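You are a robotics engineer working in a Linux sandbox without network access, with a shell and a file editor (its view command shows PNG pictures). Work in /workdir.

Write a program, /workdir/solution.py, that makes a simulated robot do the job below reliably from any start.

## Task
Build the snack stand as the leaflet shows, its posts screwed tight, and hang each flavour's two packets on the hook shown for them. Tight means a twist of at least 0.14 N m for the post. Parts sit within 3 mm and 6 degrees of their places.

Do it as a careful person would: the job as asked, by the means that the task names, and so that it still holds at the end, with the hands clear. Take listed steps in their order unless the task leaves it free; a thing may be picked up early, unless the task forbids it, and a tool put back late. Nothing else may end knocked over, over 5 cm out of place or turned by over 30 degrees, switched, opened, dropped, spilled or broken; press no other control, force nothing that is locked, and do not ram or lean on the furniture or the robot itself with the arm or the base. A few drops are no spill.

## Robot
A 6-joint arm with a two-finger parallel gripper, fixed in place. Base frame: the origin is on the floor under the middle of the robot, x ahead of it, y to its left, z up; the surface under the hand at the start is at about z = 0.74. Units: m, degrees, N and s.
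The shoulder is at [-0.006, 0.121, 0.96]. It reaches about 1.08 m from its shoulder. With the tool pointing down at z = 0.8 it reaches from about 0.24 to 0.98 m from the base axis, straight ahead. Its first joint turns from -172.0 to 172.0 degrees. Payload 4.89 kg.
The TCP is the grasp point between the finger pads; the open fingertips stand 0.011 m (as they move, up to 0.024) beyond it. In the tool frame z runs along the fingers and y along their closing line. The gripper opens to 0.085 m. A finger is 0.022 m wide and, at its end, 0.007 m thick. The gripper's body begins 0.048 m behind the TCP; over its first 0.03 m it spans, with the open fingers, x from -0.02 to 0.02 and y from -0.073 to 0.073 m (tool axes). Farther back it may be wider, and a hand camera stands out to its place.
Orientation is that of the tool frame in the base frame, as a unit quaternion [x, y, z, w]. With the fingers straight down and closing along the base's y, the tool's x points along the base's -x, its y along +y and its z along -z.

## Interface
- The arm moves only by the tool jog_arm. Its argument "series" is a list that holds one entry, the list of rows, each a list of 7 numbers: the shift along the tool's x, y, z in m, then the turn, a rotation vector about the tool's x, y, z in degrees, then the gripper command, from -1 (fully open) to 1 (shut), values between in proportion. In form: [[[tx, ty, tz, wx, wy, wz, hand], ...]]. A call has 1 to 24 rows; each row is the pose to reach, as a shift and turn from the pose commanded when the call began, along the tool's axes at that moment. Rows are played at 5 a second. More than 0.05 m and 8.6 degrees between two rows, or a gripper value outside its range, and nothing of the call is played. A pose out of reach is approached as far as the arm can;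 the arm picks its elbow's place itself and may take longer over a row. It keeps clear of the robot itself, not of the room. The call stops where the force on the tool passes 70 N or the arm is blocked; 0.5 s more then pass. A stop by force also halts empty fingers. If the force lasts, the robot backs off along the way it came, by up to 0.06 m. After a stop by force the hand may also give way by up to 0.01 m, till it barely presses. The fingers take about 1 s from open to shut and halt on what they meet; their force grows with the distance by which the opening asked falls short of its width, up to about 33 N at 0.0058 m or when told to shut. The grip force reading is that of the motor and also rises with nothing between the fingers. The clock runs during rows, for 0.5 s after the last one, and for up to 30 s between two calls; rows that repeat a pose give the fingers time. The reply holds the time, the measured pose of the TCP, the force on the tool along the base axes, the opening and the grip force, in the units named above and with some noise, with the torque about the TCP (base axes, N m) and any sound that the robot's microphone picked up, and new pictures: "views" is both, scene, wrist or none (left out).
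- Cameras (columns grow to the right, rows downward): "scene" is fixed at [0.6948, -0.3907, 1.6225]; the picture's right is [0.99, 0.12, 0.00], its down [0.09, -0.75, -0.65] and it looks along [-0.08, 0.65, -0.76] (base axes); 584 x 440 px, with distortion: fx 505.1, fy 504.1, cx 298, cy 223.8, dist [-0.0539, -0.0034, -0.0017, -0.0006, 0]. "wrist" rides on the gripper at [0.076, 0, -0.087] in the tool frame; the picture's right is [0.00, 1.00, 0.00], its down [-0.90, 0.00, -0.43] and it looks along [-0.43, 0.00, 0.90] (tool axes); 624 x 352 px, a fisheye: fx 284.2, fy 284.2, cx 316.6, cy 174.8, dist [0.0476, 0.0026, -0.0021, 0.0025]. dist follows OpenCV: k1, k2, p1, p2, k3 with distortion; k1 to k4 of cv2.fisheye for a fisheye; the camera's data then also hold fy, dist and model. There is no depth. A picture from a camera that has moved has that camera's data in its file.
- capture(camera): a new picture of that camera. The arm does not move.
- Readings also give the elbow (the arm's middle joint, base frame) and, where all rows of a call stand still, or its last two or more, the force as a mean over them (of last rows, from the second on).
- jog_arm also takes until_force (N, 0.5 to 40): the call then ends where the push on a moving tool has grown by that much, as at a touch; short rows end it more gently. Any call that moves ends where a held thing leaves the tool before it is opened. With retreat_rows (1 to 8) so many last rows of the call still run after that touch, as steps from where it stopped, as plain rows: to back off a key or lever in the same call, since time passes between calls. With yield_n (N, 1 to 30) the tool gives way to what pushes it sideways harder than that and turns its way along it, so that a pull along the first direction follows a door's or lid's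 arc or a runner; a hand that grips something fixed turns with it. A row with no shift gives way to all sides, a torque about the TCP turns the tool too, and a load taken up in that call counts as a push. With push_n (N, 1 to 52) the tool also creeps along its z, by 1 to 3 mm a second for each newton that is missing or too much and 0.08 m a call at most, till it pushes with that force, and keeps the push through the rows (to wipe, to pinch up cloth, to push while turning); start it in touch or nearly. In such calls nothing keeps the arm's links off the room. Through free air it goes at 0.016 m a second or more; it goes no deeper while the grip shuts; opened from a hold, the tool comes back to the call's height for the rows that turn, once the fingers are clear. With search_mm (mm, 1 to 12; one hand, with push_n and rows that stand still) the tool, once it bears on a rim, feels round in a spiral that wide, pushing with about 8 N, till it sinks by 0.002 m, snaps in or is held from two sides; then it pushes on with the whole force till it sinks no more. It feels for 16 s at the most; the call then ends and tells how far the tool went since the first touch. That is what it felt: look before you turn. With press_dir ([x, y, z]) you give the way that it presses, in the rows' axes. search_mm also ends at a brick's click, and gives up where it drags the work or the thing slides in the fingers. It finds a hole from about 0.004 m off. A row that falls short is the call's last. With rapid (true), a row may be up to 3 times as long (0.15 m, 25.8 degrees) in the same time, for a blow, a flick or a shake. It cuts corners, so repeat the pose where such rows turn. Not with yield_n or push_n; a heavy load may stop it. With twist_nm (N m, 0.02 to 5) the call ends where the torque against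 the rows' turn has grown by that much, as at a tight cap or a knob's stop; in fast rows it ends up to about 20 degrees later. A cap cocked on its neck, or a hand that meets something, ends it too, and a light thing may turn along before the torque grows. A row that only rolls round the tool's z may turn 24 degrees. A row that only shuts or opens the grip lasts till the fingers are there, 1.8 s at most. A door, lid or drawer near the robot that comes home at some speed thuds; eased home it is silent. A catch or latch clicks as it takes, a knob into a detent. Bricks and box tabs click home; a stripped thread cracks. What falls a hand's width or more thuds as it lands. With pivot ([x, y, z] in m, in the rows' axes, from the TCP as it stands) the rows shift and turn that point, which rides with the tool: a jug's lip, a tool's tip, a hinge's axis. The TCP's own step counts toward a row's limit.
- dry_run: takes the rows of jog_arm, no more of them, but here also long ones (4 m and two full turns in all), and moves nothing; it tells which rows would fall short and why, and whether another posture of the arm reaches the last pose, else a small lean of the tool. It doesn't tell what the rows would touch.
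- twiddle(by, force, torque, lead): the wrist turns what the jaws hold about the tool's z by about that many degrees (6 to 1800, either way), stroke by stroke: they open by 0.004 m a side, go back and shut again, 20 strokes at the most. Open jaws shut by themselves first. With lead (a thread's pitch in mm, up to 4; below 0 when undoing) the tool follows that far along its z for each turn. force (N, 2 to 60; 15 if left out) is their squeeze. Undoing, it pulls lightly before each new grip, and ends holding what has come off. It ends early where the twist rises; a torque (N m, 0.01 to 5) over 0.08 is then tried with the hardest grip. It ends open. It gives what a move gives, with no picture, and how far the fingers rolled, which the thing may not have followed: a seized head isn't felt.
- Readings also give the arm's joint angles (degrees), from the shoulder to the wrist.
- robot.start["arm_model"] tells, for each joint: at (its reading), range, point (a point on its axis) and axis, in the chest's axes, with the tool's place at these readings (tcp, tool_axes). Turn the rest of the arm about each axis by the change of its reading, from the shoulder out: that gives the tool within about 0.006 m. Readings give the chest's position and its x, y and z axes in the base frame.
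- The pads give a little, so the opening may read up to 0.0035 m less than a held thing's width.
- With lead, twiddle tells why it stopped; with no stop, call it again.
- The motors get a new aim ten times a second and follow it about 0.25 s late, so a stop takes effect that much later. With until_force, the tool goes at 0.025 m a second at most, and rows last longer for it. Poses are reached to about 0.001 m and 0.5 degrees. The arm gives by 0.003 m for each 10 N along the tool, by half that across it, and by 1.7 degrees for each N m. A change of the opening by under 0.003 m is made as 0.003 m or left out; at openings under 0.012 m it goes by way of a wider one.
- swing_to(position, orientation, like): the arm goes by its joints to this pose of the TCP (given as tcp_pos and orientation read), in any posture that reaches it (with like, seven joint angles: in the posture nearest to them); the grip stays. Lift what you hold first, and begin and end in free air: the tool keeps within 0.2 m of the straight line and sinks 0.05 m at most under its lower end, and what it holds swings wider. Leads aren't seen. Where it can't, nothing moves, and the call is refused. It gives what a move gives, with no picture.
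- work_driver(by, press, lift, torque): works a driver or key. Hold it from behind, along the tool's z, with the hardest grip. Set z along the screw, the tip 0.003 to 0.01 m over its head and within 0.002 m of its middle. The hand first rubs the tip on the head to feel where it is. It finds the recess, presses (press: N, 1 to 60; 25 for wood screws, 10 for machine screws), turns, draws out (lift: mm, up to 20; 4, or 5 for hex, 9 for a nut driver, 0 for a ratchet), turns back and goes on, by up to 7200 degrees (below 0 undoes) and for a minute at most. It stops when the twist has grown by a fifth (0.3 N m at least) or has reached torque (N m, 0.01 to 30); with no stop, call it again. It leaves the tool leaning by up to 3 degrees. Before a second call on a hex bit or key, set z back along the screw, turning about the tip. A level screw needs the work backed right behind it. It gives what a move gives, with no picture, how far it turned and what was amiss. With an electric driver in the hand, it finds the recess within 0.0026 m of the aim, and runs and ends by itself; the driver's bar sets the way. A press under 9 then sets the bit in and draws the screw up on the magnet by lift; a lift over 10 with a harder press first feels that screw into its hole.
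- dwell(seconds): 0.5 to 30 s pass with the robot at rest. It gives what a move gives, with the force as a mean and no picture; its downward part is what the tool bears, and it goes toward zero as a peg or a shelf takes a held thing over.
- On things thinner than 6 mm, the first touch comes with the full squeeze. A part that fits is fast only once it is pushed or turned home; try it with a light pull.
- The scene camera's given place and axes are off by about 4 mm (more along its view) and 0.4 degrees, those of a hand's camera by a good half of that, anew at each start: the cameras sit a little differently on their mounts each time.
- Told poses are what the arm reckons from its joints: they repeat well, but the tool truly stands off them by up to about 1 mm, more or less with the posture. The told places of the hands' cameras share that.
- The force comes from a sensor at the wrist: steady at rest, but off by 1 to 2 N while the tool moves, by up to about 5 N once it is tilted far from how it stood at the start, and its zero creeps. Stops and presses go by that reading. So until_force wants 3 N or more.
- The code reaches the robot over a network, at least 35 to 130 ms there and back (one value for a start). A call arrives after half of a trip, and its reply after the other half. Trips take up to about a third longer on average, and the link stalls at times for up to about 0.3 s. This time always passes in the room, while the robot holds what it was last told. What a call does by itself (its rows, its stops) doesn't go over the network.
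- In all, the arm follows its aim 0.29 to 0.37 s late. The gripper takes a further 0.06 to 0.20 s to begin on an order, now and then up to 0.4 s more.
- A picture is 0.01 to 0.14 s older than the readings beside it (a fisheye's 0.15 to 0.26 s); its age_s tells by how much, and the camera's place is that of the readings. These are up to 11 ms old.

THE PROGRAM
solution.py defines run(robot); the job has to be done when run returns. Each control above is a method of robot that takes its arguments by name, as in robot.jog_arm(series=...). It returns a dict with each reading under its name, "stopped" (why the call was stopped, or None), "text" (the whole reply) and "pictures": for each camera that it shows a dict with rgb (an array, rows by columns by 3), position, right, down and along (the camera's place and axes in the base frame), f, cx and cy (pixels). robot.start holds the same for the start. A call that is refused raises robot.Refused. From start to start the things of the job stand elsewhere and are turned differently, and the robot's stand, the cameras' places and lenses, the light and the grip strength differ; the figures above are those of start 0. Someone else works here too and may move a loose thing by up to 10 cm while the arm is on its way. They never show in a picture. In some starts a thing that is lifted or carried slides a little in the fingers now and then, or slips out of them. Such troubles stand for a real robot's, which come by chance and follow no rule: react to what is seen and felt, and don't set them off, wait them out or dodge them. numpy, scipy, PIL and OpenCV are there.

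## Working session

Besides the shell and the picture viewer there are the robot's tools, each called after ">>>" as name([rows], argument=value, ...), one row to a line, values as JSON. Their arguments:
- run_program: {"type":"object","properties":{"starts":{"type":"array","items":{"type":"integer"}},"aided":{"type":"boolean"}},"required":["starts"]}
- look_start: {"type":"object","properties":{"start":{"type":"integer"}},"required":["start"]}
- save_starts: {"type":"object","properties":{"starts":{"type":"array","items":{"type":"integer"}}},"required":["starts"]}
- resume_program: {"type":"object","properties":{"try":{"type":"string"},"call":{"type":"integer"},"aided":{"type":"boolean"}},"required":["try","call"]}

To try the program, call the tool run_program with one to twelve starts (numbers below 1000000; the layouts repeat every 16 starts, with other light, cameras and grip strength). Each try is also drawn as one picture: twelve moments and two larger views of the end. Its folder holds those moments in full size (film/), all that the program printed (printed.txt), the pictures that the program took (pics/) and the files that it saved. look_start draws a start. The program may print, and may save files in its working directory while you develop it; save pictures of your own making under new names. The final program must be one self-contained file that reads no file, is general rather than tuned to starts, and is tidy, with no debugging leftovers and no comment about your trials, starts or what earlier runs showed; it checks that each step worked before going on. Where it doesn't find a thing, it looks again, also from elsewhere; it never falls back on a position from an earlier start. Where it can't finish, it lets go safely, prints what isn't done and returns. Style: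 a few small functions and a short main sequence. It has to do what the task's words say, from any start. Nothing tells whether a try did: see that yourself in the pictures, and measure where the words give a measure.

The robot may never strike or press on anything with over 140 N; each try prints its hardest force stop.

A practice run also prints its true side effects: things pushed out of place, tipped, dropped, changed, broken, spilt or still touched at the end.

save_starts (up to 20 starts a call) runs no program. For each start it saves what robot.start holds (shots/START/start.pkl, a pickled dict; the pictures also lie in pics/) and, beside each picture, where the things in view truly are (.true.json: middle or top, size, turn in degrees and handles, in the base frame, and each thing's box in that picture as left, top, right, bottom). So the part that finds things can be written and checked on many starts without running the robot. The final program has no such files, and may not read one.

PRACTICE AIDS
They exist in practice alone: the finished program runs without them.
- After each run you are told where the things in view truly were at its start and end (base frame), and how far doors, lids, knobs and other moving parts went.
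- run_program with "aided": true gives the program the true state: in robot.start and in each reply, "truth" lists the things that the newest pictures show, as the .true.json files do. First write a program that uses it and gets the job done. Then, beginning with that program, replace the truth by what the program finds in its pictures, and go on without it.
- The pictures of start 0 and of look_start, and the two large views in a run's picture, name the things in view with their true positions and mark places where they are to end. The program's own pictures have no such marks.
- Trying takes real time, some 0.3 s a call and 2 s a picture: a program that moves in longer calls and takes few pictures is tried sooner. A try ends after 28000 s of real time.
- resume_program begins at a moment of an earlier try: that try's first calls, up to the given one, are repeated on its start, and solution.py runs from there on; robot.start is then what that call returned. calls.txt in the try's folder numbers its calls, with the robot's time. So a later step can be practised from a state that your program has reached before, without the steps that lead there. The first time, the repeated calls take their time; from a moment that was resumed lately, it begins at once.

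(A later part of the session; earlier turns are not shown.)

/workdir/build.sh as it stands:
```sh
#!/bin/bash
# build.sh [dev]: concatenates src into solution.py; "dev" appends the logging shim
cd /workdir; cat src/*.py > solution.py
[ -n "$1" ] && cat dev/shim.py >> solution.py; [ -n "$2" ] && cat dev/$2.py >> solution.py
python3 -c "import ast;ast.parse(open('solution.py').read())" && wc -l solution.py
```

```bash
cd /workdir; cat src/f_plan.py src/g_bench.py
```

```text
# ---------------------------------------------------------------- planning

# The camera, the housing opposite it and the wrist, in the tool's frame.
BULK = [box(None, (30, 97), (-16, 16), (-122, -76)), box(None, (-58, -30), (-25, 25), (-135, -74)),
        rod(None, (0, 0, -72), (0, 0, -300), 84)]
MARGINS = {"leaflet": 20, "rail": 0.2, **dict.fromkeys((*FLAT, "sign"), 0.5)}
ROAM = 0.38  # the hand strays no farther from the way to the foot or a board: walls may be near
DETOUR = 6  # what it costs to set a thing down and take it again
ROUGH = 20  # a grasp that costs this much only serves to set a thing down another way


@lru_cache(None)
def hand_corners(opening):
    return np.concatenate([part.corners for part in hand_parts(opening) + BULK])


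class Grasp:
    """A way to hold a thing: the fingertips go bite millimetres past a point on it, turned and tilted."""

    def __init__(self, kind, point, yaw, tilt, width, bite, cost, roll=0):
        self.kind, self.width, self.cost = kind, width, cost
        self.closing = width - 7.5 if kind in FLAVOURS and width > 6 else 0
        self.opening, self.release = width + (10 if width > 50 else 16), max(width + 8, 14)
        tip = fingertip(self.closing or width)
        self.tool = shift(*point) @ turn("z", yaw) @ turn("y", tilt) @ DOWN @ turn("z", roll) @ shift(z=bite - tip)
        if kind in FLAVOURS and abs(unit(carry(self.tool, EYE) - HOLE * MM * UP)[1]) < 0.4:
            self.cost += ROUGH  # seen edge on, the hole cannot be measured

    @cached_property
    def back(self):
        """The step back along the fingers that takes them clear of the thing."""
        points = Thing(self.kind, inverse(self.tool)).skin() / MM
        return shift(z=points[abs(points[:, 0]) < 14, 2].min() - fingertip(self.opening) - 14)

    @cached_property
    def stands_up(self):
        """Whether the thing can be set upright on the table in this grasp."""
        skin, hand = Thing(self.kind, pose()).skin(), carry(self.tool, hand_corners(self.release))
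        return self.tool[2, 2] < (STEEP if self.kind in ("rail", "sign") else -0.6) and any(
            carry(rest, hand)[:, 2].min() > (skin @ rest[2, :3]).min() for _, rest in PARKED[self.kind]
            if is_upright(rest))

    @cached_property
    def clean(self):
        """Whether the hand touches the thing only with its pads, even if a hook is a little aside."""
        hand, corners = Thing("hand", pose(), hand_parts(self.width + 2) + BULK), hand_corners(self.width + 2)
        things = (Thing(self.kind, shift(x) @ inverse(self.tool)) for x in ((-2, 2) if self.kind == "hook" else [0]))
        return all(min(hand.distances(thing.skin()).min(), thing.distances(corners).min()) > 0.3 for thing in things)


def packet_grasps(kind):
    from_top = [Grasp(kind, (0, y, 96), yaw, tilt, 58, 8, abs(tilt) / 10 + abs(y) / 10)
                for y, yaw, tilt in grid((0, -3, 3), (90, 270), (0, -15, 15, -30, 30, -45, 45))]
    by_seal = [Grasp(kind, (0, 0, 98), yaw, tilt, 2, 8, 10 + abs(tilt) / 10)
               for yaw, tilt in grid((0, 180), (0, -20, 20, -40, 40))]
    from_face = []
    leans = (-70, -53, -47, -40, -25, 0, 20, 30, 40, 50, 60, 70)
    for z, yaw, side, lean, depth in grid((7, 14, 28, 45, 62, 76), (90, 270), (-1, 1), leans, (7, 4)):
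        sine, cosine = np.sin(np.radians(lean)), np.cos(np.radians(lean))
        bite = (depth - 11 * abs(sine)) / cosine  # the pads' leading corners go that deep past the middle
        point = (0, 0, z + bite * sine - 11 * cosine * np.sign(lean))
        from_face.append(Grasp(kind, point, yaw, side * (90 - lean), 58, bite, 12 - depth + abs(z - 45) / 15))
    return from_top + by_seal + from_face


# For things that have fallen over, as (points, yaws, tilts, width, bites, rolls).
# The rail is stood up by its middle pips, the sign by a socket.
ALL_ROUND = range(-165, 181, 15)
PINCHES = {
    "post": [([(0, 0, 122)], range(0, 360, 30), (-90, -55, -45, 45, 55, 90), 25, (3, 5, 9), 0),
             (grid(0, 0, (20, 55, 90)), (0, 180), (-130, -110, -90, -70, -50, 50, 70, 90, 110, 130), 16, (0, 4), 0)],
    "hook": [(grid(0, 0, (12, 14, 17)), (0, 180), range(-90, 91, 15), 5, (-0.5, 1, 2.5, 4, 7), 0),
             (grid(0, (0, -3), (-6, 0)), (90, 270), ALL_ROUND, 18, (-2, 1, 4, 7), 0),
             (grid(0, (-30, -58), -11), range(-175, 180, 10), 90, 4, 2.5, (-90, 90)),
             (grid(0, (-30, -58), -11), (90, 270), ALL_ROUND, 4, 2.5, 0)],
    "rail": [([(0, -y * 5.1, 30.2)], 90 * y, 62, 29, 0, 0) for y in (-1, 1)]
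    + [(grid((-40, 40), 0, 10), 90, (-90, 90), 20, 5, (-90, 90))],
    "sign": [(grid(ENDS, 0, 5.6), (90, 270), 62, 17, (1, 2.5), 0),
             (grid((-50, 0, 50), 0, 46.5), (90, 270), (75, 83, 90, 97, 105), 53, (1, 4), (-90, 90))],
    **dict.fromkeys(FLAVOURS, [(grid((-12, 12), 0, 32), (0, 180), ALL_ROUND, 17, (6, 12), 0)]),
}


@lru_cache(None)
def grasps(kind):
    rough = [Grasp(kind, point, yaw, tilt, width, bite, ROUGH + (12 - bite) / 3, roll)
             for points, yaws, tilts, width, bites, rolls in PINCHES[kind] for point in points
             for yaw, tilt, bite, roll in grid(yaws, tilts, bites, rolls)]
    if kind == "post":
        usual = [Grasp(kind, (0, 0, 122), yaw, tilt, 25, 13, abs(tilt) / 10)
                 for yaw, tilt in grid(range(0, 360, 30), (0, -10, 10, -20, 20, -30, 30, -45, 45))]
    elif kind == "hook":
        usual = [Grasp(kind, (0, 0, 10), yaw, tilt, 18 if yaw % 180 else 5, 4, abs(tilt) / 10 + yaw % 180 / 60)
                 for yaw, tilt in grid((0, 90, 180, 270), (0, -15, 15))]
    elif kind in ("rail", "sign"):
        height, width, bites = (10, 6, [5]) if kind == "rail" else (58, 4, (12, 1))
        usual = [Grasp(kind, (x if yaw else -x, 0, height), yaw, tilt, width, bite,
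                       abs(tilt) / 10 + (50 - x) / 25 + (bites[0] - bite) / 15)
                 for x, yaw, tilt, bite in grid((50, 0, -50), (0, 180), (0, -15, 15, -30, 30), bites)]
    else:
        usual = packet_grasps(kind)
    return usual + [grasp for grasp in rough if grasp.clean]


# Where each thing may be pressed on to drag it.
PRESSED = {"post": grid(0, 0, (30, 75, 122)), "hook": grid(0, 0, (-10, 0)) + grid(0, (-35, -65), -11),
           "rail": grid(range(-100, 101, 50), 0, 10), "sign": grid(range(-100, 101, 50), 0, (28, 66)),
           **dict.fromkeys(FLAVOURS, grid((-18, 0, 18), 0, (8, 38, 66)))}


class Press:
    """The shut fingertips just over a point of a thing, to drag it out from where no grasp fits."""

    width = closing = opening = release = 0
    back = shift(z=-130)

    def __init__(self, thing, point, yaw, lean):
        tool = turn("z", yaw) @ turn("y", lean) @ DOWN
        corner = carry(tool, np.array([-11 * np.sign(lean), 0, fingertip(0)]) * MM)
        self.tool = inverse(thing.pose) @ pose(point + 4 * MM * UP - corner) @ tool
        self.cost = abs(lean) / 20 + 40 * np.linalg.norm((point - thing.centre())[:2])


def presses(thing):
    skin = thing.skin()
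    for point in (thing.point(*point) for point in PRESSED[thing.kind]):
        point[2] = skin[np.linalg.norm((skin - point)[:, :2], axis=1) < 11 * MM, 2].max()
        yield from (Press(thing, point, *turns) for turns in grid(range(0, 360, 20), (0, 20, -32, 35, 45, 53)))


class Goal:
    """Where a thing is to go: its poses on the way in, from a look at a distance to its rest, on a base."""

    def __init__(self, way, base=None, seat=None, cost=0):
        self.way, self.base, self.seat, self.cost = way, base, seat, cost

    def poses(self):
        return [self.base.pose @ step for step in self.way] if self.base else self.way


class Slide(Goal):
    """A goal that a thing is dragged to."""


class Room:
    """Tells where the hand and the arm may go among the things."""

    def __init__(self, stand, others, ceiling, tried=(), spare=0):
        self.stand, self.others, self.things, self.ceiling, self.tried = stand, others, stand + others, ceiling, tried
        self.margins = [(-1 if thing.kind in FLAVOURS and thing in stand else MARGINS.get(thing.kind, 1.5))
                        + spare * (thing.kind not in FLAT) for thing in self.things]
        self.skins = [thing.skin() for thing in self.things]
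        self.bounds = [(skin.min(0) - 0.08, skin.max(0) + 0.08) for skin in self.skins]
        self.ways = np.concatenate([np.linspace((0, 0), thing.pose[:2, 3], 8)
                                    for thing in self.things if thing.kind in FLAT])

    def stray(self, points):
        return np.linalg.norm(points[:, None, :2] - self.ways, axis=2).min(1).max()

    def reaches(self, point):
        return self.stray(point[None]) < ROAM - 0.06 and np.hypot(*point[:2]) > 0.35

    def allows(self, tool, opening, apart_from=None):
        posture, corners = Posture(tool), carry(tool, hand_corners(opening))
        arm = np.concatenate([np.linspace(*link, n) for link, n in zip(itertools.pairwise(posture.joints), (3, 3, 8))])
        hand, both = Thing("hand", tool, hand_parts(opening) + BULK), np.r_[corners, arm]
        if (not posture.possible or corners[:, 2].min() < TABLE or arm[:, 2].min() < TABLE + 0.075
                or self.stray(corners) > ROAM or self.stray(arm[:6]) > ROAM - 0.05):
            return False
        for thing, margin, skin, (low, high) in zip(self.things, self.margins, self.skins, self.bounds):
            if thing is not apart_from and (both.max(0) > low).all() and (both.min(0) < high).all():
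                gaps = (hand.distances(skin).min(), thing.distances(corners).min(),
                        np.linalg.norm(skin[::3, None] - arm, axis=2).min() / MM - 72)
                if min(gaps) < margin:
                    return False
        return True

    def allows_leaving(self, tool, grasp, opening, apart_from=None):
        """Whether the open hand can draw back from this pose and rise."""
        way = [tool, tool @ twist(untwist(grasp.back) / 2), tool @ grasp.back]
        return (all(self.allows(step, opening, apart_from) for step in way)
                and all(self.allows(step, opening, apart_from)
                        for step in ascent(way[-1], hand_corners(opening), self.ceiling)[1:]))

    def covers(self, thing):
        """Whether the rail, or what hangs on it, is above the thing."""
        skin = thing.skin()[::3]
        roofs = [roof[roof[:, 2] > skin[:, 2].max() + 0.02][::3] for other, roof in zip(self.stand, self.skins)
                 if other.kind != "post"]
        return any((np.linalg.norm(roof[:, None, :2] - skin[:, :2], axis=2) < 6 * MM).any() for roof in roofs)

    def allows_reaching(self, thing, grasp):
        """Whether the open hand gets there, in a way that has not failed already."""
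        tool = thing.pose @ grasp.tool
        return self.allows_leaving(tool, grasp, grasp.opening) and not any(
            gap(tool, old) < 8 and angle(tool[:3, 2], old[:3, 2]) < 13 and abs(tool[:3, 1] @ old[:3, 1]) > 0.9
            for old in self.tried)

    def allows_taking(self, thing, grasp):
        tool, closed = thing.pose @ grasp.tool, round(grasp.closing or grasp.width)
        return (all(self.allows(shift(z=z) @ tool, closed, thing) for z in (0, 30))
                and self.allows_reaching(thing, grasp))

    def allows_putting(self, thing, grasp, goal, held):
        """held is the tool's pose in the thing's frame."""
        tools = [step @ held for step in goal.poses()]
        swept = np.concatenate([Thing(thing.kind, step).skin() for step in goal.poses()[:2]])
        return (all(Posture(tool).possible for tool in tools)
                and all(other.distances(swept).min() > 3 for other in self.others if other is not thing)
                and all(self.allows(tool, round(grasp.closing or grasp.width), thing) for tool in tools[::-1])
                and self.allows_leaving(tools[-1], grasp, grasp.release, thing))

    def would_allow(self, thing, place, choice):
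        """Whether the thing could be taken with one of these grasps if it were at that place."""
        laid = Thing(thing.kind, place)
        room = Room(self.stand, [laid if other is thing else other for other in self.others], self.ceiling)
        return not room.covers(laid) and any(room.allows_taking(laid, grasp) for grasp in choice)

    def is_handy(self, thing, goal):
        """Whether the thing, once at this goal, could be taken plainly or, if it lies, so as to be stood up."""
        place = goal.poses()[-1]
        return self.would_allow(thing, place, (grasp for grasp in grasps(thing.kind)
                                               if (grasp.cost < DETOUR / 2 if is_upright(place) else grasp.stands_up)))

    def allows_sliding(self, thing, goal):
        """Whether the thing keeps clear on the way, or at least runs into nothing that it touches already."""
        start, *way = (Thing(thing.kind, shift(z=5) @ step).skin()[::3] for step in (thing.pose, *goal.way))
        return not any(gap(goal.way[0], old) < 7 for old in self.tried) and all(
            other.distances(np.concatenate(way)).min() > min(2, other.distances(start).min() - 4)
            for other in self.things if other is not thing)

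    def plan_drag(self, thing, goals):
        """The thing, a grasp or else a press, and a goal that work together; best a goal where it can be taken."""
        holds, fair = [], None
        for choice in (grasps(thing.kind), presses(thing)):
            choice = sorted(choice, key=lambda hold: hold.cost + Posture(thing.pose @ hold.tool).strain)
            holds += itertools.islice((hold for hold in choice if self.allows_reaching(thing, hold)), 20)
        for goal in (goal for goal in goals if self.allows_sliding(thing, goal)):
            fitting = (hold for hold in holds
                       if self.allows_leaving(goal.way[-1] @ hold.tool, hold, hold.release, thing)
                       and all(self.allows(step @ hold.tool, hold.width, thing) for step in goal.way))
            if hold := next(fitting, None):
                fair = fair or (thing, hold, goal)
                if self.would_allow(thing, goal.way[-1], grasps(thing.kind)):
                    return thing, hold, goal
        return fair

    def plan(self, choices, limit=np.inf):
        """The cheapest thing, grasp and goal that work together, out of (thing, goals) pairs."""
        options = []
        for thing, goals in (choice for choice in choices if not self.covers(choice[0])):
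            ends = [(goal, goal.poses()[-1]) for goal in goals]
            for grasp in grasps(thing.kind):
                taking = Posture(thing.pose @ grasp.tool)
                for goal, end in ends if taking.possible and grasp.cost < limit else ():
                    if end[2] @ grasp.tool[:, 2] < STEEP and not (goal.seat and grasp.cost >= ROUGH):
                        putting = Posture(end @ grasp.tool)
                        cost = (grasp.cost + goal.cost + taking.strain + putting.strain
                                + abs(taking.roll - putting.roll) / 1000 + 10 * putting.slant * bool(goal.seat))
                        options += [(cost, thing, grasp, goal)] * (putting.possible and bool(cost < limit))
        allows_taking, is_handy = lru_cache(None)(self.allows_taking), lru_cache(None)(self.is_handy)
        wary = Room(self.stand, self.others, self.ceiling, spare=6)
        for _, thing, grasp, goal in sorted(options, key=lambda option: option[0]):
            if (allows_taking(thing, grasp) and (goal.seat or is_handy(thing, goal))
                    and (self if goal.seat else wary).allows_putting(thing, grasp, goal, grasp.tool)):
                return thing, grasp, goal
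        return None


# ---------------------------------------------------------------- keeping track of the things

COUNTS = {**dict.fromkeys(FIXTURES, 1), "post": 2, "rail": 1, "sign": 1, "hook": 3, **dict.fromkeys(FLAVOURS, 2)}
# Where the camera looks from, as (yaw, pitch, distance): on a tour, round a place, and close to one thing.
TOUR = {"hook board": [(-20, 0, 0.37), (40, -10, 0.35)],
        "foot": [(110, 0, 0.36), (10, 20, 0.4), (0, -15, 0.33), (-110, 0, 0.36)],
        "packet board": [(-90, 0, 0.42), (-30, 10, 0.42), (30, 0, 0.42), (90, 0, 0.42)]}
ROUND = [(-100, 0, 0.38), (-45, 15, 0.38), (0, -15, 0.38), (45, 15, 0.38), (100, 0, 0.38)]
CLOSE = [(120, 5, 0.26), (40, 10, 0.26), (0, -20, 0.23), (-40, 10, 0.26), (-120, 5, 0.26)]


class Bench:
    """The things on the table as last seen, and the hand that moves among them."""

    def __init__(self, robot):
        self.arm, self.lens = Arm(robot), Lens()
        self.stand, self.others = [], []  # the stand begins with its foot
        self.table = None  # a chart of the whole table
        self.target = None  # the thing that was handled or inspected last
        self.grasp = self.hold = None  # hold is the tool's pose in the target's frame while it is held
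        self.tried = []  # grasps and drags that came to nothing, as poses

    @property
    def things(self):
        return self.stand + self.others

    def missing(self):
        counts = {kind: count - sum(thing.kind == kind for thing in self.things) for kind, count in COUNTS.items()}
        return {kind: count for kind, count in counts.items() if count > 0}

    def forget(self, thing):
        self.others = [other for other in self.others if other is not thing]

    def ceiling(self):
        """The height above which everything but the leaflet is cleared."""
        crowned = any(thing.kind == "sign" and thing.point()[2] > TABLE + 0.1 for thing in self.things)
        return TABLE + (0.26 if crowned else 0.205)

    def room(self, *more, without=()):
        others = [thing for thing in (*self.others, *more) if thing not in without]
        return Room(self.stand, others, self.ceiling(), self.tried)

    def load(self):
        """Points of the hand and of what it holds, in the tool's frame."""
        held = [Thing(self.target.kind, inverse(self.hold)).skin()] if self.arm.carried else []
        return np.concatenate([hand_corners(self.arm.opening), *held])

    def rise(self):
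        """Goes up above everything; where the arm gets in its own way, with the hand set steeper."""
        arm = self.arm
        try:
            arm.follow(ascent(arm.aim, self.load(), self.ceiling()), stride=30)
        except OutOfReach:
            steeper = arm.aim @ twist([0, 0, 0, *(20 * cross(arm.aim[2, :3], UP))])
            arm.follow(ascent(steeper, self.load(), self.ceiling()), stride=30)

    def travel(self, tool, opening=None, descend=True):
        """Goes up, across above everything, and down to the pose."""
        self.rise()
        self.arm.opening = self.arm.opening if opening is None else opening
        load, leaflets = self.load(), [thing for thing in self.others if thing.kind == "leaflet"]
        for height in (self.ceiling(), TABLE + 0.29):
            down = ascent(lifted(tool, load, 0), load, height)[::-1]
            across = [lifted(step, load, height) for step in crossing(self.arm.aim, down[0])]
            if all(leaflet.distances(carry(step, load)).min() > 15 for leaflet in leaflets for step in across):
                break
        self.arm.follow(across)
        if descend:
            self.arm.follow(down, stride=30)

    def look(self):
        return View(self.arm.picture(), self.lens)

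    def view(self, point, yaw, pitch, distance, room=None):
        """A picture of a point, toward the bearing yaw as far as there is space; from low down only in a room."""
        aside, corners, space = (yaw - bearing(point) + 180) % 360 - 180, hand_corners(WIDE), self.stand and self.room()
        inward = (self.stand[0].point() - point) * (1, 1, 0) if space else 0
        for pull, share in grid((0, 0.15, 0.3, 0.6, 1), (1, 0.75, 0.5, 0.25, 0)):
            tool = turn("z", bearing(point) + share * aside) @ DOWN @ turn("y", -pitch)
            tool[:3, 3] = point + pull * inward - tool[:3, :3] @ (EYE + distance * SIGHT)
            tool = lifted(rolled(tool, np.clip(Posture(tool).roll, -150, 150)), corners, TABLE + 0.13)
            way = ascent(tool, corners, self.ceiling())
            if not space or space.allows(way[-1], WIDE):
                break
        with contextlib.suppress(OutOfReach):
            self.travel(tool, WIDE, descend=room and all(room.allows(step, WIDE) for step in way))
        return self.look()

    def views(self, point, stations, turned=0, room=None):
        return [self.view(point, bearing(point) + yaw + turned, *rest, room) for yaw, *rest in stations]

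    def tour(self, turned=0):
        return [view for kind, stations in TOUR.items() for thing in self.things if thing.kind == kind
                for view in self.views(thing.point(z=25), stations, turned)]

    def chart(self, views, centre, half):
        return Chart(views, centre, half, [thing for thing in self.things if thing.kind not in FLAT])

    def survey(self):
        """Finds the foot and the boards from high up, then everything from nearer by."""
        views = []
        for radius, pitch, yaws in ((0.75, 5, (60, 20, -20)), (0.62, -10, (-35, 0, 35, 68))):
            self.stand = []
            views += [self.view(carry(turn("z", yaw), np.array([radius, 0, TABLE])), yaw, pitch, 0.58) for yaw in yaws]
            self.lens.balance(views)
            chart = Chart(views, (0.3, 0), 1.0)
            self.stand = find("foot", 1, chart, [])
            self.others = [thing for kind in BOARDS for thing in find(kind, 1, chart, self.stand)]
            if len(self.things) == 3:
                break
        if not self.stand:
            raise Trouble("the foot is nowhere to be seen")
        views = self.tour()
        self.lens.balance(views)
        calibrate(self.lens, self.stand[0], views)
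        self.others, self.target, self.table = [], self.stand[0], Chart(views, self.stand[0].point(), 0.62)
        for kind, count in COUNTS.items():
            self.others += find(kind, count, self.table, self.things)
        self.locate_stand(self.table)
        if self.missing():
            self.search(self.chart(views, self.stand[0].point(), 0.62))

    def search(self, chart):
        """Looks closely at what in a chart may be the missing things, and adopts the likeliest."""
        for kind, count in self.missing().items():
            if kind in FIXTURES:
                self.others += find(kind, count, Chart(chart.views, self.stand[0].point(), 0.7), self.things)
                continue
            trials = []
            for guess in find_anyhow(kind, count + 2, chart, self.things):
                if sum(share > SURE for share, _ in trials) < count and self.room().reaches(guess.centre()):
                    views = self.views(guess.centre(), CLOSE, room=self.room(guess))
                    near = self.chart(views, guess.centre(), np.ptp(guess.skin(), axis=0).max() / 2 + 0.06)
                    known = self.things + [thing for share, thing in trials if share > SURE]
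                    trials += [(thing.share, thing) for thing in find_anyhow(kind, 1, near, known)]
            self.others += best_of(trials, count, self.things)

    def move_stand(self, place):
        step = place @ inverse(self.stand[0].pose)
        for thing in self.stand:
            thing.pose = step @ thing.pose

    def align_stand(self, views, spreads=(3, 3, 0, 0, 0, 1)):
        """Corrects the stand's place by its foot, posts and rail, and tells what share of them was found."""
        frame = [thing for thing in self.stand if thing.kind in ("foot", "post", "rail")]
        twins = [Thing(thing.kind, thing.pose) for thing in frame]
        share = measure(twins, views, [thing for thing in self.things if thing not in frame], spreads)
        if share > GONE:
            self.move_stand(twins[0].pose)
        return share

    def locate_stand(self, chart):
        """Sets the stand, with all that is on it, where and which way round it fits best."""
        known, trials = self.stand[0].pose, []
        for place in [known] + [foot.pose for _, foot in itertools.islice(guesses(chart, "foot", RESTS["foot"]), 1)]:
            for yaw in (0, 180):
                self.move_stand(place @ turn("z", yaw))
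                trials.append((np.nan_to_num(self.align_stand(chart.views, LEVEL)), self.stand[0].pose))
        share, place = max(trials, key=lambda trial: trial[0])
        self.move_stand(place if share > GONE else known)
        if not share > GONE:
            raise Trouble("the stand is nowhere to be seen")

    def is_gone(self, thing, views):
        """Whether the views should show the thing where it was, and do not; follows it if it was only nudged."""
        scene, twin = [other for other in self.things[1:] if other is not thing], Thing(thing.kind, thing.pose)
        share = measure([Thing(thing.kind, thing.pose)], views, scene, (1, 1, 1, 1, 1, 1), reaches=(3, 2))
        nudged = fit(twin, views, scene, LEVEL if thing.kind in FIXTURES else LOOSE) > max(share + 0.1, 0.6)
        if nudged and not overlaps(twin, [other for other in scene if other.kind == thing.kind]):
            thing.pose = twin.pose
            return False
        return share < GONE

    def review(self, place=None, turned=0):
        """Looks round a place, or over the whole table, for whatever is no longer where it was."""
        if place is None:
            centre, half, views = self.stand[0].point(), 0.62, self.tour(turned)
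        else:
            centre, half = np.r_[place[:2], TABLE + 0.02], 0.3
            views = self.views(centre, ROUND, turned)
        if np.linalg.norm(self.stand[0].point() - centre) < 0.25:
            self.locate_stand(Chart(views, self.stand[0].point(), 0.3))
        self.others = [thing for thing in self.others if not self.is_gone(thing, views)]
        self.search(self.chart(views, centre, half))

    def bare_table(self, thing, shunned=()):
        """For each cell of the table's chart, how far the top is bare round it but for this thing."""
        bare = (cv2.blur(self.table.level("table", 0), (5, 5)) > 130).astype(np.uint8)
        for other in self.things:
            if other is not thing:
                cells = cv2.convexHull(self.table.cells(other.skin())[:, ::-1].copy())
                cv2.fillConvexPoly(bare, cells, 0)
                cv2.polylines(bare, [cells], True, 0, 40 if other in shunned else 16 if other.kind == "foot" else 1)
        return cv2.distanceTransform(bare, cv2.DIST_L2, 5) * Chart.CELL

    def parkings(self, thing, shunned=()):
        """Goals on the bare table, well within reach and away from the stand and the shunned things."""
        gaps, goals = self.bare_table(thing, shunned), []
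        spots = self.table.origin + np.argwhere(gaps[::4, ::4, None] > 0.012) * 4 * Chart.CELL
        spots = spots[abs(np.linalg.norm(spots[:, :2], axis=1) - 0.68) < 0.22]
        ways = sum(np.linalg.norm(spots - end.centre(), axis=1) for end in (thing, self.stand[0]))
        degrees, apart = (10, 0.04) if thing.kind in ("rail", "sign") else (30, 0.12)  # long things fit in few places
        for (cost, rest), yaw in itertools.product(PARKED[thing.kind], range(0, 360, degrees)):
            turned = turn("z", yaw) @ shift(z=-(Thing(thing.kind, pose()).skin() @ rest[2, :3]).min() / MM) @ rest
            room = gaps[tuple(self.table.cells(spots[:, None] + Thing(thing.kind, turned).skin()[::7]).T)].min(0)
            costs = ways + 30 * np.maximum(0.05 - room, 0)
            free = room > 0.012
            while free.any():
                best = np.argmin(np.where(free, costs, np.inf))
                way = [pose(spots[best] + z * MM * UP) @ turned for z in (50, 8, 0)]
                goals.append(Goal(way, cost=DETOUR + cost + costs[best]))
                free &= np.linalg.norm(spots - spots[best], axis=1) > apart
        return goals + self.props(thing)

    def props(self, thing):
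        """Goals for the sign, propped on the hooks' holder, where a finger gets under its top."""
        places = [board.pose @ shift(0, 19.5, 17.6) @ turn("x", 62) for board in self.others
                  if board.kind == "hook board" and thing.kind == "sign"]
        return [Goal([shift(z=z) @ place @ turn("z", yaw) for z in (50, 8, 0)], cost=DETOUR - 2)
                for place in places for yaw in (0, 180) if gap(place, thing.pose) > 8]

    def slides(self, thing):
        """Goals that a thing may be dragged to without leaving the table, those in the open first."""
        gaps, goals = self.bare_table(thing), []
        flats = [self.table.cells(flat.skin()) for flat in self.things if flat.kind in FLAT]
        edges = ConvexHull(np.concatenate([np.argwhere(gaps > 0.03), *flats])).equations
        for length, yaw in grid((45, 75, 120, 180), range(0, 360, 15)):
            step = turn("z", yaw)[:3, 0] * length * MM
            room = gaps[tuple(self.table.cells(thing.skin() + step).T)]
            if (edges @ (*self.table.cells(thing.centre() + step), 1)).max() < 0:
                way = [pose(step * way / length) @ thing.pose for way in range(15, length + 1, 15)]
                goals.append(Slide(way, cost=length / 100 + 60 * np.maximum(0.05 - room, 0).mean()))
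        return sorted(goals, key=lambda goal: goal.cost)
```

```bash
cd /workdir; cat src/h_hand.py src/i_job.py
```

```text
# ---------------------------------------------------------------- handling

# Offsets in millimetres to try in turn, when setting a thing on from above and when threading a packet.
NUDGES = [(0, 0), (0, 1), (0, -1), (1.5, 0), (-1.5, 0), (1.5, 2), (-1.5, -2), (-1.5, 2), (1.5, -2)]
THREADINGS = [(0, 0, 0), (0, 0, -2.5), (0, 0, 2.5), (2.5, 0, -1), (-2.5, 0, -1), (0, 0, -5)]
SWINGS = (0, -15, 15, -35, 35, -55, 55, -75, 75, -100, 100)  # degrees that a packet may have swung in the fingers
# How far from its place a thing may be, in millimetres, and yet be on its way in rather than caught.
SLACK = {"post": 5.5, "rail": 29, "sign": 10.5, "hook": 8.5, **dict.fromkeys(FLAVOURS, 10)}


def reach_for(bench, thing, grasp):
    """Brings the open fingers round a thing, after seeing that it is still there."""
    arm, twin = bench.arm, Thing(thing.kind, thing.pose)
    bench.target, bench.grasp = thing, grasp
    bench.travel(thing.pose @ grasp.tool @ grasp.back, grasp.opening)
    views, scene = [bench.look()], [other for other in bench.things[1:] if other is not thing]
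    trusted = thing.share > SURE or any(gap(thing.pose @ grasp.tool, old) < 80 for old in bench.tried)
    if thing in bench.stand:
        if bench.align_stand(views, LEVEL) < GONE:
            raise Trouble("the stand is not where it was")
    elif measure([twin], views, scene, (8, 8, 0.3, 0.5, 0.5, 8)) > (GONE / 2 if trusted else GONE):
        thing.pose = twin.pose
    else:
        bench.tried.append(thing.pose @ grasp.tool)
        bench.forget(thing)
        raise Trouble(f"the {thing.kind} is not where it was")
    thing.set_on_table()
    tool = thing.pose @ grasp.tool
    bench.tried.append(tool)
    arm.settle(tool @ grasp.back)
    if arm.follow([tool], stride=4, until_force=4):
        if gap(arm.tool, tool) > 2:
            let_go(bench, grasp.opening)
            raise Trouble(f"the fingers met something at the {thing.kind}")
        arm.follow([shift(z=1.5) @ arm.aim])


def let_go(bench, opening):
    """Opens the fingers and draws them back."""
    bench.hold = None
    bench.arm.grip(opening)
    bench.arm.follow([bench.arm.aim @ bench.grasp.back], stride=10)


def take(bench, thing, grasp):
    arm = bench.arm
    reach_for(bench, thing, grasp)
    x, _, z = carry(inverse(thing.pose @ grasp.tool), arm.tool[:3, 3]) / MM
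    arm.grip(grasp.closing)
    if not arm.grips(grasp.width):
        let_go(bench, grasp.opening)
        bench.forget(thing)
        raise Trouble(f"the fingers did not close on the {thing.kind}")
    bench.hold, thing.share = grasp.tool @ shift(x, 0, z), 0
    if arm.follow([shift(z=30) @ arm.aim], stride=4, until_force=15):
        raise Trouble(f"the {thing.kind} is caught")
    arm.carried = grasp.width
    bench.tried.pop()


def measure_held(bench, view):
    """Sees how far the thing has slid down between the pads and how far it has swung; tells whether it is seen."""
    thing, tool, soft = bench.target, view.hand.pose, bench.grasp.closing > 0
    frame = tool @ turn("y", np.degrees(np.arctan2(-tool[2, 0], -tool[2, 2]))) @ shift(z=15)
    spreads = (0.5, 0.3, 4, 0.5, 8, 2) if soft else (0.3, 0.3, 3, 0.3, 2 if bench.grasp.cost >= ROUGH else 0.2, 0.1)
    scene, trials = [other for other in bench.things if other is not thing], []
    held, parts = inverse(frame) @ tool @ inverse(bench.hold), soft and squeezed(thing.kind, round(bench.arm.width))
    for slide, swing in grid((0, 6), SWINGS) if soft else grid((0, 4), 0):
        twin = Thing(thing.kind, frame @ shift(z=slide) @ turn("y", swing) @ held, parts)
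        share = np.nan_to_num(measure([twin], [view], scene, spreads, frame, (10, 6, 4, 3) if soft else (6, 4, 2, 2)))
        trials.append((share - slide / 60 - min(abs(swing), 35) / 250, twin.pose))
    share, where = max(trials, key=lambda trial: trial[0])
    if share > GONE / 2:
        bench.hold = inverse(where) @ tool
    thing.pose = tool @ inverse(bench.hold)
    return share > GONE / 2 or not soft


def take_aim(bench, goal):
    """Measures the held thing and its goal in one picture."""
    view = bench.look()
    measure_held(bench, view)
    swung = angle(bench.hold[:3, 2], bench.grasp.tool[:3, 2]) > 5
    if swung and not bench.room().allows_putting(bench.target, bench.grasp, goal, bench.hold):
        raise Trouble(f"the {bench.target.kind} has swung in the fingers")
    if goal.base and bench.align_stand([view]) < GONE / 2:
        raise Trouble("the stand is not where it was")
    if goal.base and goal.base.kind == "hook":
        measure([goal.base], [view], bench.things, (0.5, 0.3, 0.3, 0.5, 0.3, 3), goal.base.pose)


def shortfall(bench, goal):
    """How far the held thing is from its rest, in millimetres along the goal's axes."""
    return carry(inverse(goal.poses()[-1]), (bench.arm.tool @ inverse(bench.hold))[:3, 3]) / MM


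def touch_down(bench, goal):
    bench.arm.follow([shift(z=-4 - shortfall(bench, goal)[2]) @ bench.arm.aim], stride=2.5, until_force=4)


def saddle(bench, goal):
    """Rubs a hook across the rail till its legs slip over, then along it till it drops between the pips."""
    along, across, _ = goal.poses()[-1][:3, :3].T * MM
    for sweep, height in [(2.5 * across, SLACK["hook"])] * 3 + [(4 * along, 2)]:
        if height < shortfall(bench, goal)[2] < (30 if height > 2 else SLACK["hook"]):
            bench.arm.rub(sweep)
            touch_down(bench, goal)


def has_gone_in(bench, goal):
    """Looks whether the held thing is as good as in its place."""
    thing, rest = bench.target, goal.poses()[-1]
    mark = shift(z=HOLE if thing.kind in FLAVOURS else 0)
    return (measure_held(bench, bench.look()) and gap(thing.pose @ mark, rest @ mark) < SLACK[thing.kind]
            and angle(thing.pose[:3, 2], rest[:3, 2]) < 20)


def put(bench, goal):
    """Feels the held thing into its place, trying again a little aside if it catches, and lets go."""
    arm, thing = bench.arm, bench.target
    hanging = goal.base and thing.kind in FLAVOURS
    force = 15 if goal.base and thing.kind in ("rail", "sign") else 4  # on two pins, pushing on sets a thing straight
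    bench.travel(goal.poses()[0] @ bench.hold)
    for nudge in THREADINGS if hanging else NUDGES:
        take_aim(bench, goal)
        way = [step @ shift(*nudge) @ bench.hold for step in goal.poses()]
        arm.settle(way[1])
        arm.follow(way[2:] if hanging else [shift(z=-4) @ way[-1]], stride=2.5, until_force=force)
        if goal.base and thing.kind == "hook":
            saddle(bench, goal)
        if not goal.base or has_gone_in(bench, goal):
            break
        arm.follow([step for step in way[::-1] if gap(step, way[-1]) > gap(arm.tool, way[-1])], stride=6)
    else:
        raise Trouble(f"the {thing.kind} does not go in")
    thing.pose = goal.poses()[-1]
    thing.set_on_table(within=8)
    let_go(bench, bench.grasp.release)


def drag(bench, thing, grasp, goal):
    """Slides a thing toward a goal, under the fingertips or between them, then looks where it got to."""
    arm, step = bench.arm, goal.way[-1][:3, 3] - thing.point()
    reach_for(bench, thing, grasp)
    bench.tried.append(goal.way[0])
    if isinstance(grasp, Press):
        arm.wipe(step)
    else:
        arm.grip(grasp.closing)
        arm.follow([pose(share * step) @ shift(z=3) @ arm.aim for share in (0, 1)], stride=4, until_force=5)
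        arm.grip(grasp.release)
    thing.pose = pose(step) @ thing.pose
    arm.follow([shift(z=5) @ arm.aim @ grasp.back], stride=10)
    bench.forget(thing)
    bench.review(thing.centre())


def set_down(bench):
    """Lowers whatever is in the fingers till it bears, and lets go."""
    arm = bench.arm
    arm.grip(bench.grasp.closing)
    if arm.grips(max(arm.width, 2)):
        depth = carry(arm.aim, hand_corners(round(arm.width)))[:, 2].min() - TABLE
        with contextlib.suppress(Trouble):
            arm.follow([pose(-depth * UP) @ arm.aim], stride=4, until_force=3)
    bench.target.pose = arm.tool @ inverse(bench.hold)
    bench.forget(bench.target)
    let_go(bench, bench.grasp.opening)


def empty_hand(bench):
    """Parks what is still safely held, or else lets go where the hand is."""
    arm, thing = bench.arm, bench.target
    if arm.carried and arm.grips(arm.carried):
        room, goals = bench.room(), sorted(bench.parkings(thing), key=lambda goal: goal.cost)
        goal = next((goal for goal in goals if room.allows_putting(thing, bench.grasp, goal, bench.hold)), None)
        if goal:
            put(bench, goal)
    if bench.hold is not None:
        set_down(bench)


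# ---------------------------------------------------------------- the stand

RAIL = shift(0, 37.5, 139)  # the rail's place on the foot
STRADDLE = 26  # the opening for pushing a packet along a wire
HUNG = dict(blue=0.36, black=0.25, orange=0.36)  # the share of its outline that a packet on a wire has to show


class Seat:
    """A place for one thing, which comes down through the given heights and rests on the seats below."""

    def __init__(self, name, kind, place=None, heights=(), below=()):
        self.name, self.kind, self.place, self.heights, self.below = name, kind, place, heights, below
        self.thing, self.done = None, False

    def goals(self, bench):
        yaws = {"post": range(0, 360, 30), "hook": [0]}.get(self.kind, (0, 180))
        return [Goal([self.place @ shift(z=z) @ turn("z", yaw) for z in self.heights], bench.stand[0], self)
                for yaw in yaws]

    def sittings(self, bench):
        """The poses that a thing may have here: a load tips the rail forward on its pins."""
        return [bench.stand[0].pose @ RAIL @ turn("x", lean) @ inverse(RAIL) @ self.place for lean in (0, 3, 6)]

    def holds(self, bench, thing):
        offsets = [carry(inverse(sitting), thing.point()) / MM for sitting in self.sittings(bench)]
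        return angle(thing.pose[:3, 2], UP) < 10 and any((abs(offset) < (3.5, 3, 2.7)).all() for offset in offsets)

    def shows(self, bench, views):
        """Measures the seat's thing in these views and tells whether it sits well."""
        thing, sittings = self.thing, self.sittings(bench)
        scene, twins = [other for other in bench.things if other is not thing], [Thing(self.kind, s) for s in sittings]
        shares = [np.nan_to_num(measure([twin], views, scene, (4, 4, 4, 4, 4, 4))) for twin in twins]
        if max(shares) < GONE:
            return False
        thing.pose = twins[np.argmax(shares - 0.03 * np.arange(len(shares)))].pose
        seated = self.holds(bench, thing)
        if seated and self.kind != "hook":
            thing.pose = min(sittings, key=lambda sitting: gap(sitting, thing.pose))
        return seated

    def inspect(self, bench):
        """Sees from both sides, a hook also from above, and if need be from two more, whether the thing sits well."""
        bench.target, facing, views = self.thing, bearing(bench.stand[0].pose[:3, 1]), []
        for stations in ([(-45, 10), *[(0, -22)] * (self.kind == "hook"), (45, 10)], [(65, 22), (-65, 22)]):
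            views += [bench.view(self.thing.centre(), facing + yaw, pitch, 0.25) for yaw, pitch in stations]
            share = bench.align_stand(views)
            if self.shows(bench, views):
                return True
        if share < GONE / 2:
            raise Trouble("the stand is not where it was")
        return False

    def verify(self, bench):
        if not self.inspect(bench):
            self.vacate(bench)
            raise Trouble(f"the {self.name} is not in its place")

    def mount(self, bench, thing):
        bench.forget(thing)
        bench.stand.append(thing)
        self.thing, thing.share = thing, 0

    def vacate(self, bench):
        bench.stand.remove(self.thing)
        bench.others.append(self.thing)
        self.thing, self.done = None, False

    def prepare(self, bench):
        """What is to be done before a thing is brought."""

    def finish(self, bench):
        """What is left to do once the thing is in."""


class Stud(Seat):
    """A post's place; the post stands 5 mm higher till it is screwed down."""

    def sittings(self, bench):
        return [bench.stand[0].pose @ self.place @ shift(z=z) for z in (0, 5)]

    def finish(self, bench):
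        post, room = self.thing, bench.room()
        upright = [grasp for grasp in grasps("post") if grasp.cost == 0 and room.allows_taking(post, grasp)]
        if not upright:
            raise Trouble(f"the {self.name} is out of reach")
        reach_for(bench, post, min(upright, key=lambda grasp: abs(Posture(post.pose @ grasp.tool).roll + 40)))
        tight = any(bench.arm.tighten() for _ in range(5))
        let_go(bench, bench.grasp.opening)
        if not (tight and self.inspect(bench) and gap(post.pose, self.sittings(bench)[0]) < 1):
            raise Trouble(f"the {self.name} is not screwed down tight")


class Wire(Seat):
    """A packet's place on a hook, in front of an inner packet or else next to the rail."""

    def __init__(self, name, kind, hook, inner=None):
        super().__init__(name, kind, below=[inner or hook])
        self.hook, self.inner = hook, inner
        self.home = 28.5 if inner else 9.5  # the nearer to the rail it ends, the less its weight tips that

    def hole(self, packet):
        """Where a packet's hole is: aside of the wire, out along it, and above where it would hang."""
        return carry(inverse(self.hook.thing.pose), packet.point(z=HOLE)) / MM * (1, -1, 1) + (0, 0, 14.5)

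    def goals(self, bench):
        goals, nearest = [], min(self.hole(self.inner.thing)[1] + 18.5, 54) if self.inner else 22
        for spare, yaw in grid((0, 10), (0, 180)):
            out = nearest + spare
            way = [(110, 6.3), (92, 6.3), (80, 6.3), (68, 3.5), (out, 3.5), (out, 1)]
            goals.append(Goal([shift(0, -y, z - 14.5 - HOLE) @ turn("z", yaw) for y, z in way],
                              self.hook.thing, self, spare / 2))
        return goals

    def holds(self, bench, thing):
        return (abs(self.hole(thing) - (0, 45, 0)) < (8, 45, 8)).all() and angle(thing.pose[:3, 2], UP) < 25

    def shows(self, bench, views):
        """Counts the packets along the wire."""
        packets = [seat.thing for seat in (self.inner, self) if seat]
        scene, found = [thing for thing in bench.things if thing not in packets], []
        for _ in packets:
            trials = []
            for out in range(10, 81, 7):
                frame = pose(self.hook.thing.point(0, -out, -14.5), bench.stand[0].pose[:3, :3])
                twin = Thing(self.kind, frame @ shift(z=-HOLE))
                share = measure([twin], views, scene + found, (1.5, 5, 1.5, 5, 4, 8), frame)
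                apart = all(gap(twin.pose, other.pose) > 11 for other in found)
                if share > HUNG[self.kind] and self.holds(bench, twin) and apart:
                    trials.append((share, twin))
            if not trials:
                return False
            found.append(max(trials, key=lambda trial: trial[0])[1])
        for packet, twin in zip(packets, sorted(found, key=lambda twin: self.hole(twin)[1])):
            packet.pose = twin.pose
        return True

    def vacate(self, bench):
        bench.stand.remove(self.thing)
        self.thing, self.done = None, False

    def prepare(self, bench):
        """Measures the hook afresh, as each packet tips it a little."""
        if self.inner:
            self.hook.inspect(bench)
        else:
            self.hook.verify(bench)

    def finish(self, bench):
        """Slides the packet home with the sides of the fingers, which straddle the wire."""
        out, room = self.hole(self.thing)[1], bench.room()
        ways = [[self.hook.thing.pose @ shift(0, -12 - y, z + fingertip(STRADDLE)) @ turn("z", yaw) @ DOWN
                 for y, z in ((out + 8, 25), (out + 8, -20), (self.home, -20))] for yaw in (90, 270)]
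        ways = [way for way in ways if all(room.allows(tool, STRADDLE, self.thing) for tool in way)]
        if ways and out > self.home + 4:
            way = min(ways, key=lambda way: Posture(way[0]).strain)
            bench.travel(way[0], STRADDLE)
            bench.arm.follow(way[1:], stride=3, until_force=4)
            bench.arm.follow(way[1::-1], stride=6)
            self.verify(bench)


def leaflet_steps():
    """The seats, step by step as the leaflet shows them."""
    posts = [Stud(f"{side} post", "post", shift(x, 37.5, 9), (45, 17, 5)) for side, x in zip(("left", "right"), ENDS)]
    rail = Seat("rail", "rail", RAIL, (55, 41, 0), posts)
    hooks = [Seat(f"hook for the {colour} packets", "hook", RAIL @ shift(x, 0, 20), (40, 26, 0), [rail])
             for colour, x in zip(FLAVOURS, SEATS)]
    first = [Wire(f"first {colour} packet", colour, hook) for colour, hook in zip(FLAVOURS, hooks)]
    second = [Wire(f"second {inner.kind} packet", inner.kind, inner.hook, inner) for inner in first]
    sign = Seat("sign", "sign", RAIL @ shift(z=20), (35, 21, 0), [rail])
    return [posts[:1], posts[1:], [rail], hooks, first, second, [sign]]


# ---------------------------------------------------------------- the job

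PATIENCE = 24  # rounds without gain before giving up


def neighbours(bench, things, reach):
    """The loose things that lie within so many millimetres of these, the nearest first."""
    gaps = {other: min(thing.distances(other.skin()).min() for thing in things)
            for other in bench.others if other.kind in PARKED and other not in things}
    return sorted((other for other in gaps if gaps[other] < reach), key=gaps.get)


def clear_away(bench, things, shunned=()):
    return bench.room().plan([(thing, bench.parkings(thing, shunned)) for thing in things])


def drag_out(bench, things):
    return next(filter(None, (bench.room().plan_drag(thing, bench.slides(thing)) for thing in things)), None)


def detours(bench, room, thing):
    """The parkings that would leave a thing handier than it is."""
    if not room.is_handy(thing, Goal([thing.pose])):
        return bench.parkings(thing)
    return [] if is_upright(thing.pose) else [goal for goal in bench.parkings(thing) if goal.way[-1][2, 2] > 0.4]


def choose(bench, seats):
    """The next move toward filling the seats: straight there or by way of the table, clearing the way if need be."""
    direct = [(thing, seat.goals(bench)) for seat in seats for thing in bench.others if thing.kind == seat.kind]
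    wanted = list(dict.fromkeys(thing for thing, _ in direct))
    near = neighbours(bench, wanted + bench.stand[:1], 45)
    for group in [[]] + [[other] for other in near] + [near] * (len(near) > 1):
        room = bench.room(without=group)
        plan = room.plan(direct, DETOUR) or room.plan(direct + [(one, detours(bench, room, one)) for one in wanted])
        if plan := clear_away(bench, group, wanted) if plan and group else plan:
            return plan
    return drag_out(bench, wanted)


def next_move(bench, seats):
    """Packets and fallen things come off the foot first: they only get harder to reach."""
    litter = [thing for thing in neighbours(bench, bench.stand[:1], 20)
              if thing.kind in FLAVOURS or bench.stand[0].distances(thing.skin()).min() < 3]
    return clear_away(bench, litter) or drag_out(bench, litter) or choose(bench, seats)


def move(bench, thing, grasp, goal):
    if isinstance(goal, Slide):
        return drag(bench, thing, grasp, goal)
    if goal.seat:
        goal.seat.prepare(bench)
    take(bench, thing, grasp)
    put(bench, goal)
    if goal.seat:
        goal.seat.mount(bench, thing)
        goal.seat.verify(bench)


def advance(bench, seats):
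    """Does the next thing for the open seats of a step; tells whether there was anything that could be done."""
    for seat in seats:
        for thing in bench.others:
            if not seat.thing and thing.kind == seat.kind and thing.share and seat.holds(bench, thing):
                seat.mount(bench, thing)
                seat.verify(bench)
        if seat.thing:
            seat.finish(bench)
            seat.done = True
            return True
    plan = next_move(bench, seats)
    if plan:
        move(bench, *plan)
    return bool(plan)


def try_seats(bench, seats):
    """Looks whether a thing that is seen nowhere else has dropped right into its place."""
    for seat in seats:
        if not seat.thing and seat.kind in bench.missing():
            thing = Thing(seat.kind, seat.goals(bench)[0].poses()[-1])
            seat.mount(bench, thing)
            if not seat.inspect(bench):
                seat.vacate(bench)
                bench.forget(thing)


def recheck(bench, seats):
    """Makes sure of the things that could have come off: those with nothing on them that are not screwed on."""
    for seat in seats[::-1]:
        carries = any(other.thing and seat in other.below for other in seats)
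        if seat.thing and not carries and not (seat.kind == "post" and seat.done):
            seat.verify(bench)
            if seat.kind in FLAVOURS:
                seat.finish(bench)


def recover(bench, seats):
    """Empties the hand, looks round where the trouble was, and checks the stand."""
    place = bench.target.centre() if bench.hold is None else bench.arm.tool[:3, 3]
    empty_hand(bench)
    bench.review(place)
    recheck(bench, seats)


def build(bench, steps):
    """Works through the steps till all is seen to be in place, or nothing has been gained for long."""
    seats, turns = sum(steps, []), itertools.cycle((35, 75, -30))
    most, patience, troubled = 0, PATIENCE, False
    while patience > 0:
        try:
            if troubled:
                recover(bench, seats)
            troubled = False
            step = next(filter(None, ([seat for seat in step if not seat.done] for step in steps)), None)
            if not step:
                return recheck(bench, seats)
            if not advance(bench, step):
                patience -= 5
                bench.tried.clear()
                bench.review(turned=next(turns))
                try_seats(bench, step)
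        except (Trouble, ValueError) as trouble:
            print("Looking again:", trouble)
            troubled = True
        done = sum(seat.done for seat in seats)
        most, patience = max(most, done), PATIENCE if done > most else patience - 1
    raise Trouble("no more headway")


def withdraw(bench):
    """Lets go of whatever is held and lifts the hand clear."""
    for action in (empty_hand, empty_hand, Bench.rise):
        with contextlib.suppress(Trouble, ValueError):
            action(bench)


def run(robot):
    bench, steps = Bench(robot), leaflet_steps()
    try:
        bench.survey()
        build(bench, steps)
        print("The stand is built and filled.")
    except (Trouble, ValueError, robot.Refused) as trouble:
        left = [seat.name for seats in steps for seat in seats if not seat.done]
        print(f"Stopped: {trouble}. Not done: {', '.join(left) or 'the last check'}.")
    withdraw(bench)
```

```bash
cd /workdir; ./build.sh; awk 'length>120' src/*.py; grep -n "open(\|truth\|import " solution.py; cp -r src tmp/src_026; python3 -m pyflakes solution.py 2>&1 | head
```

```text
1909 solution.py
7:import contextlib
8:import itertools
9:from functools import cached_property, lru_cache
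11:import cv2
12:import numpy as np
13:from numpy.linalg import inv as inverse
14:from scipy.ndimage import map_coordinates
15:from scipy.spatial import ConvexHull
16:from scipy.spatial.transform import Rotation
python3.13: No module named pyflakes
```

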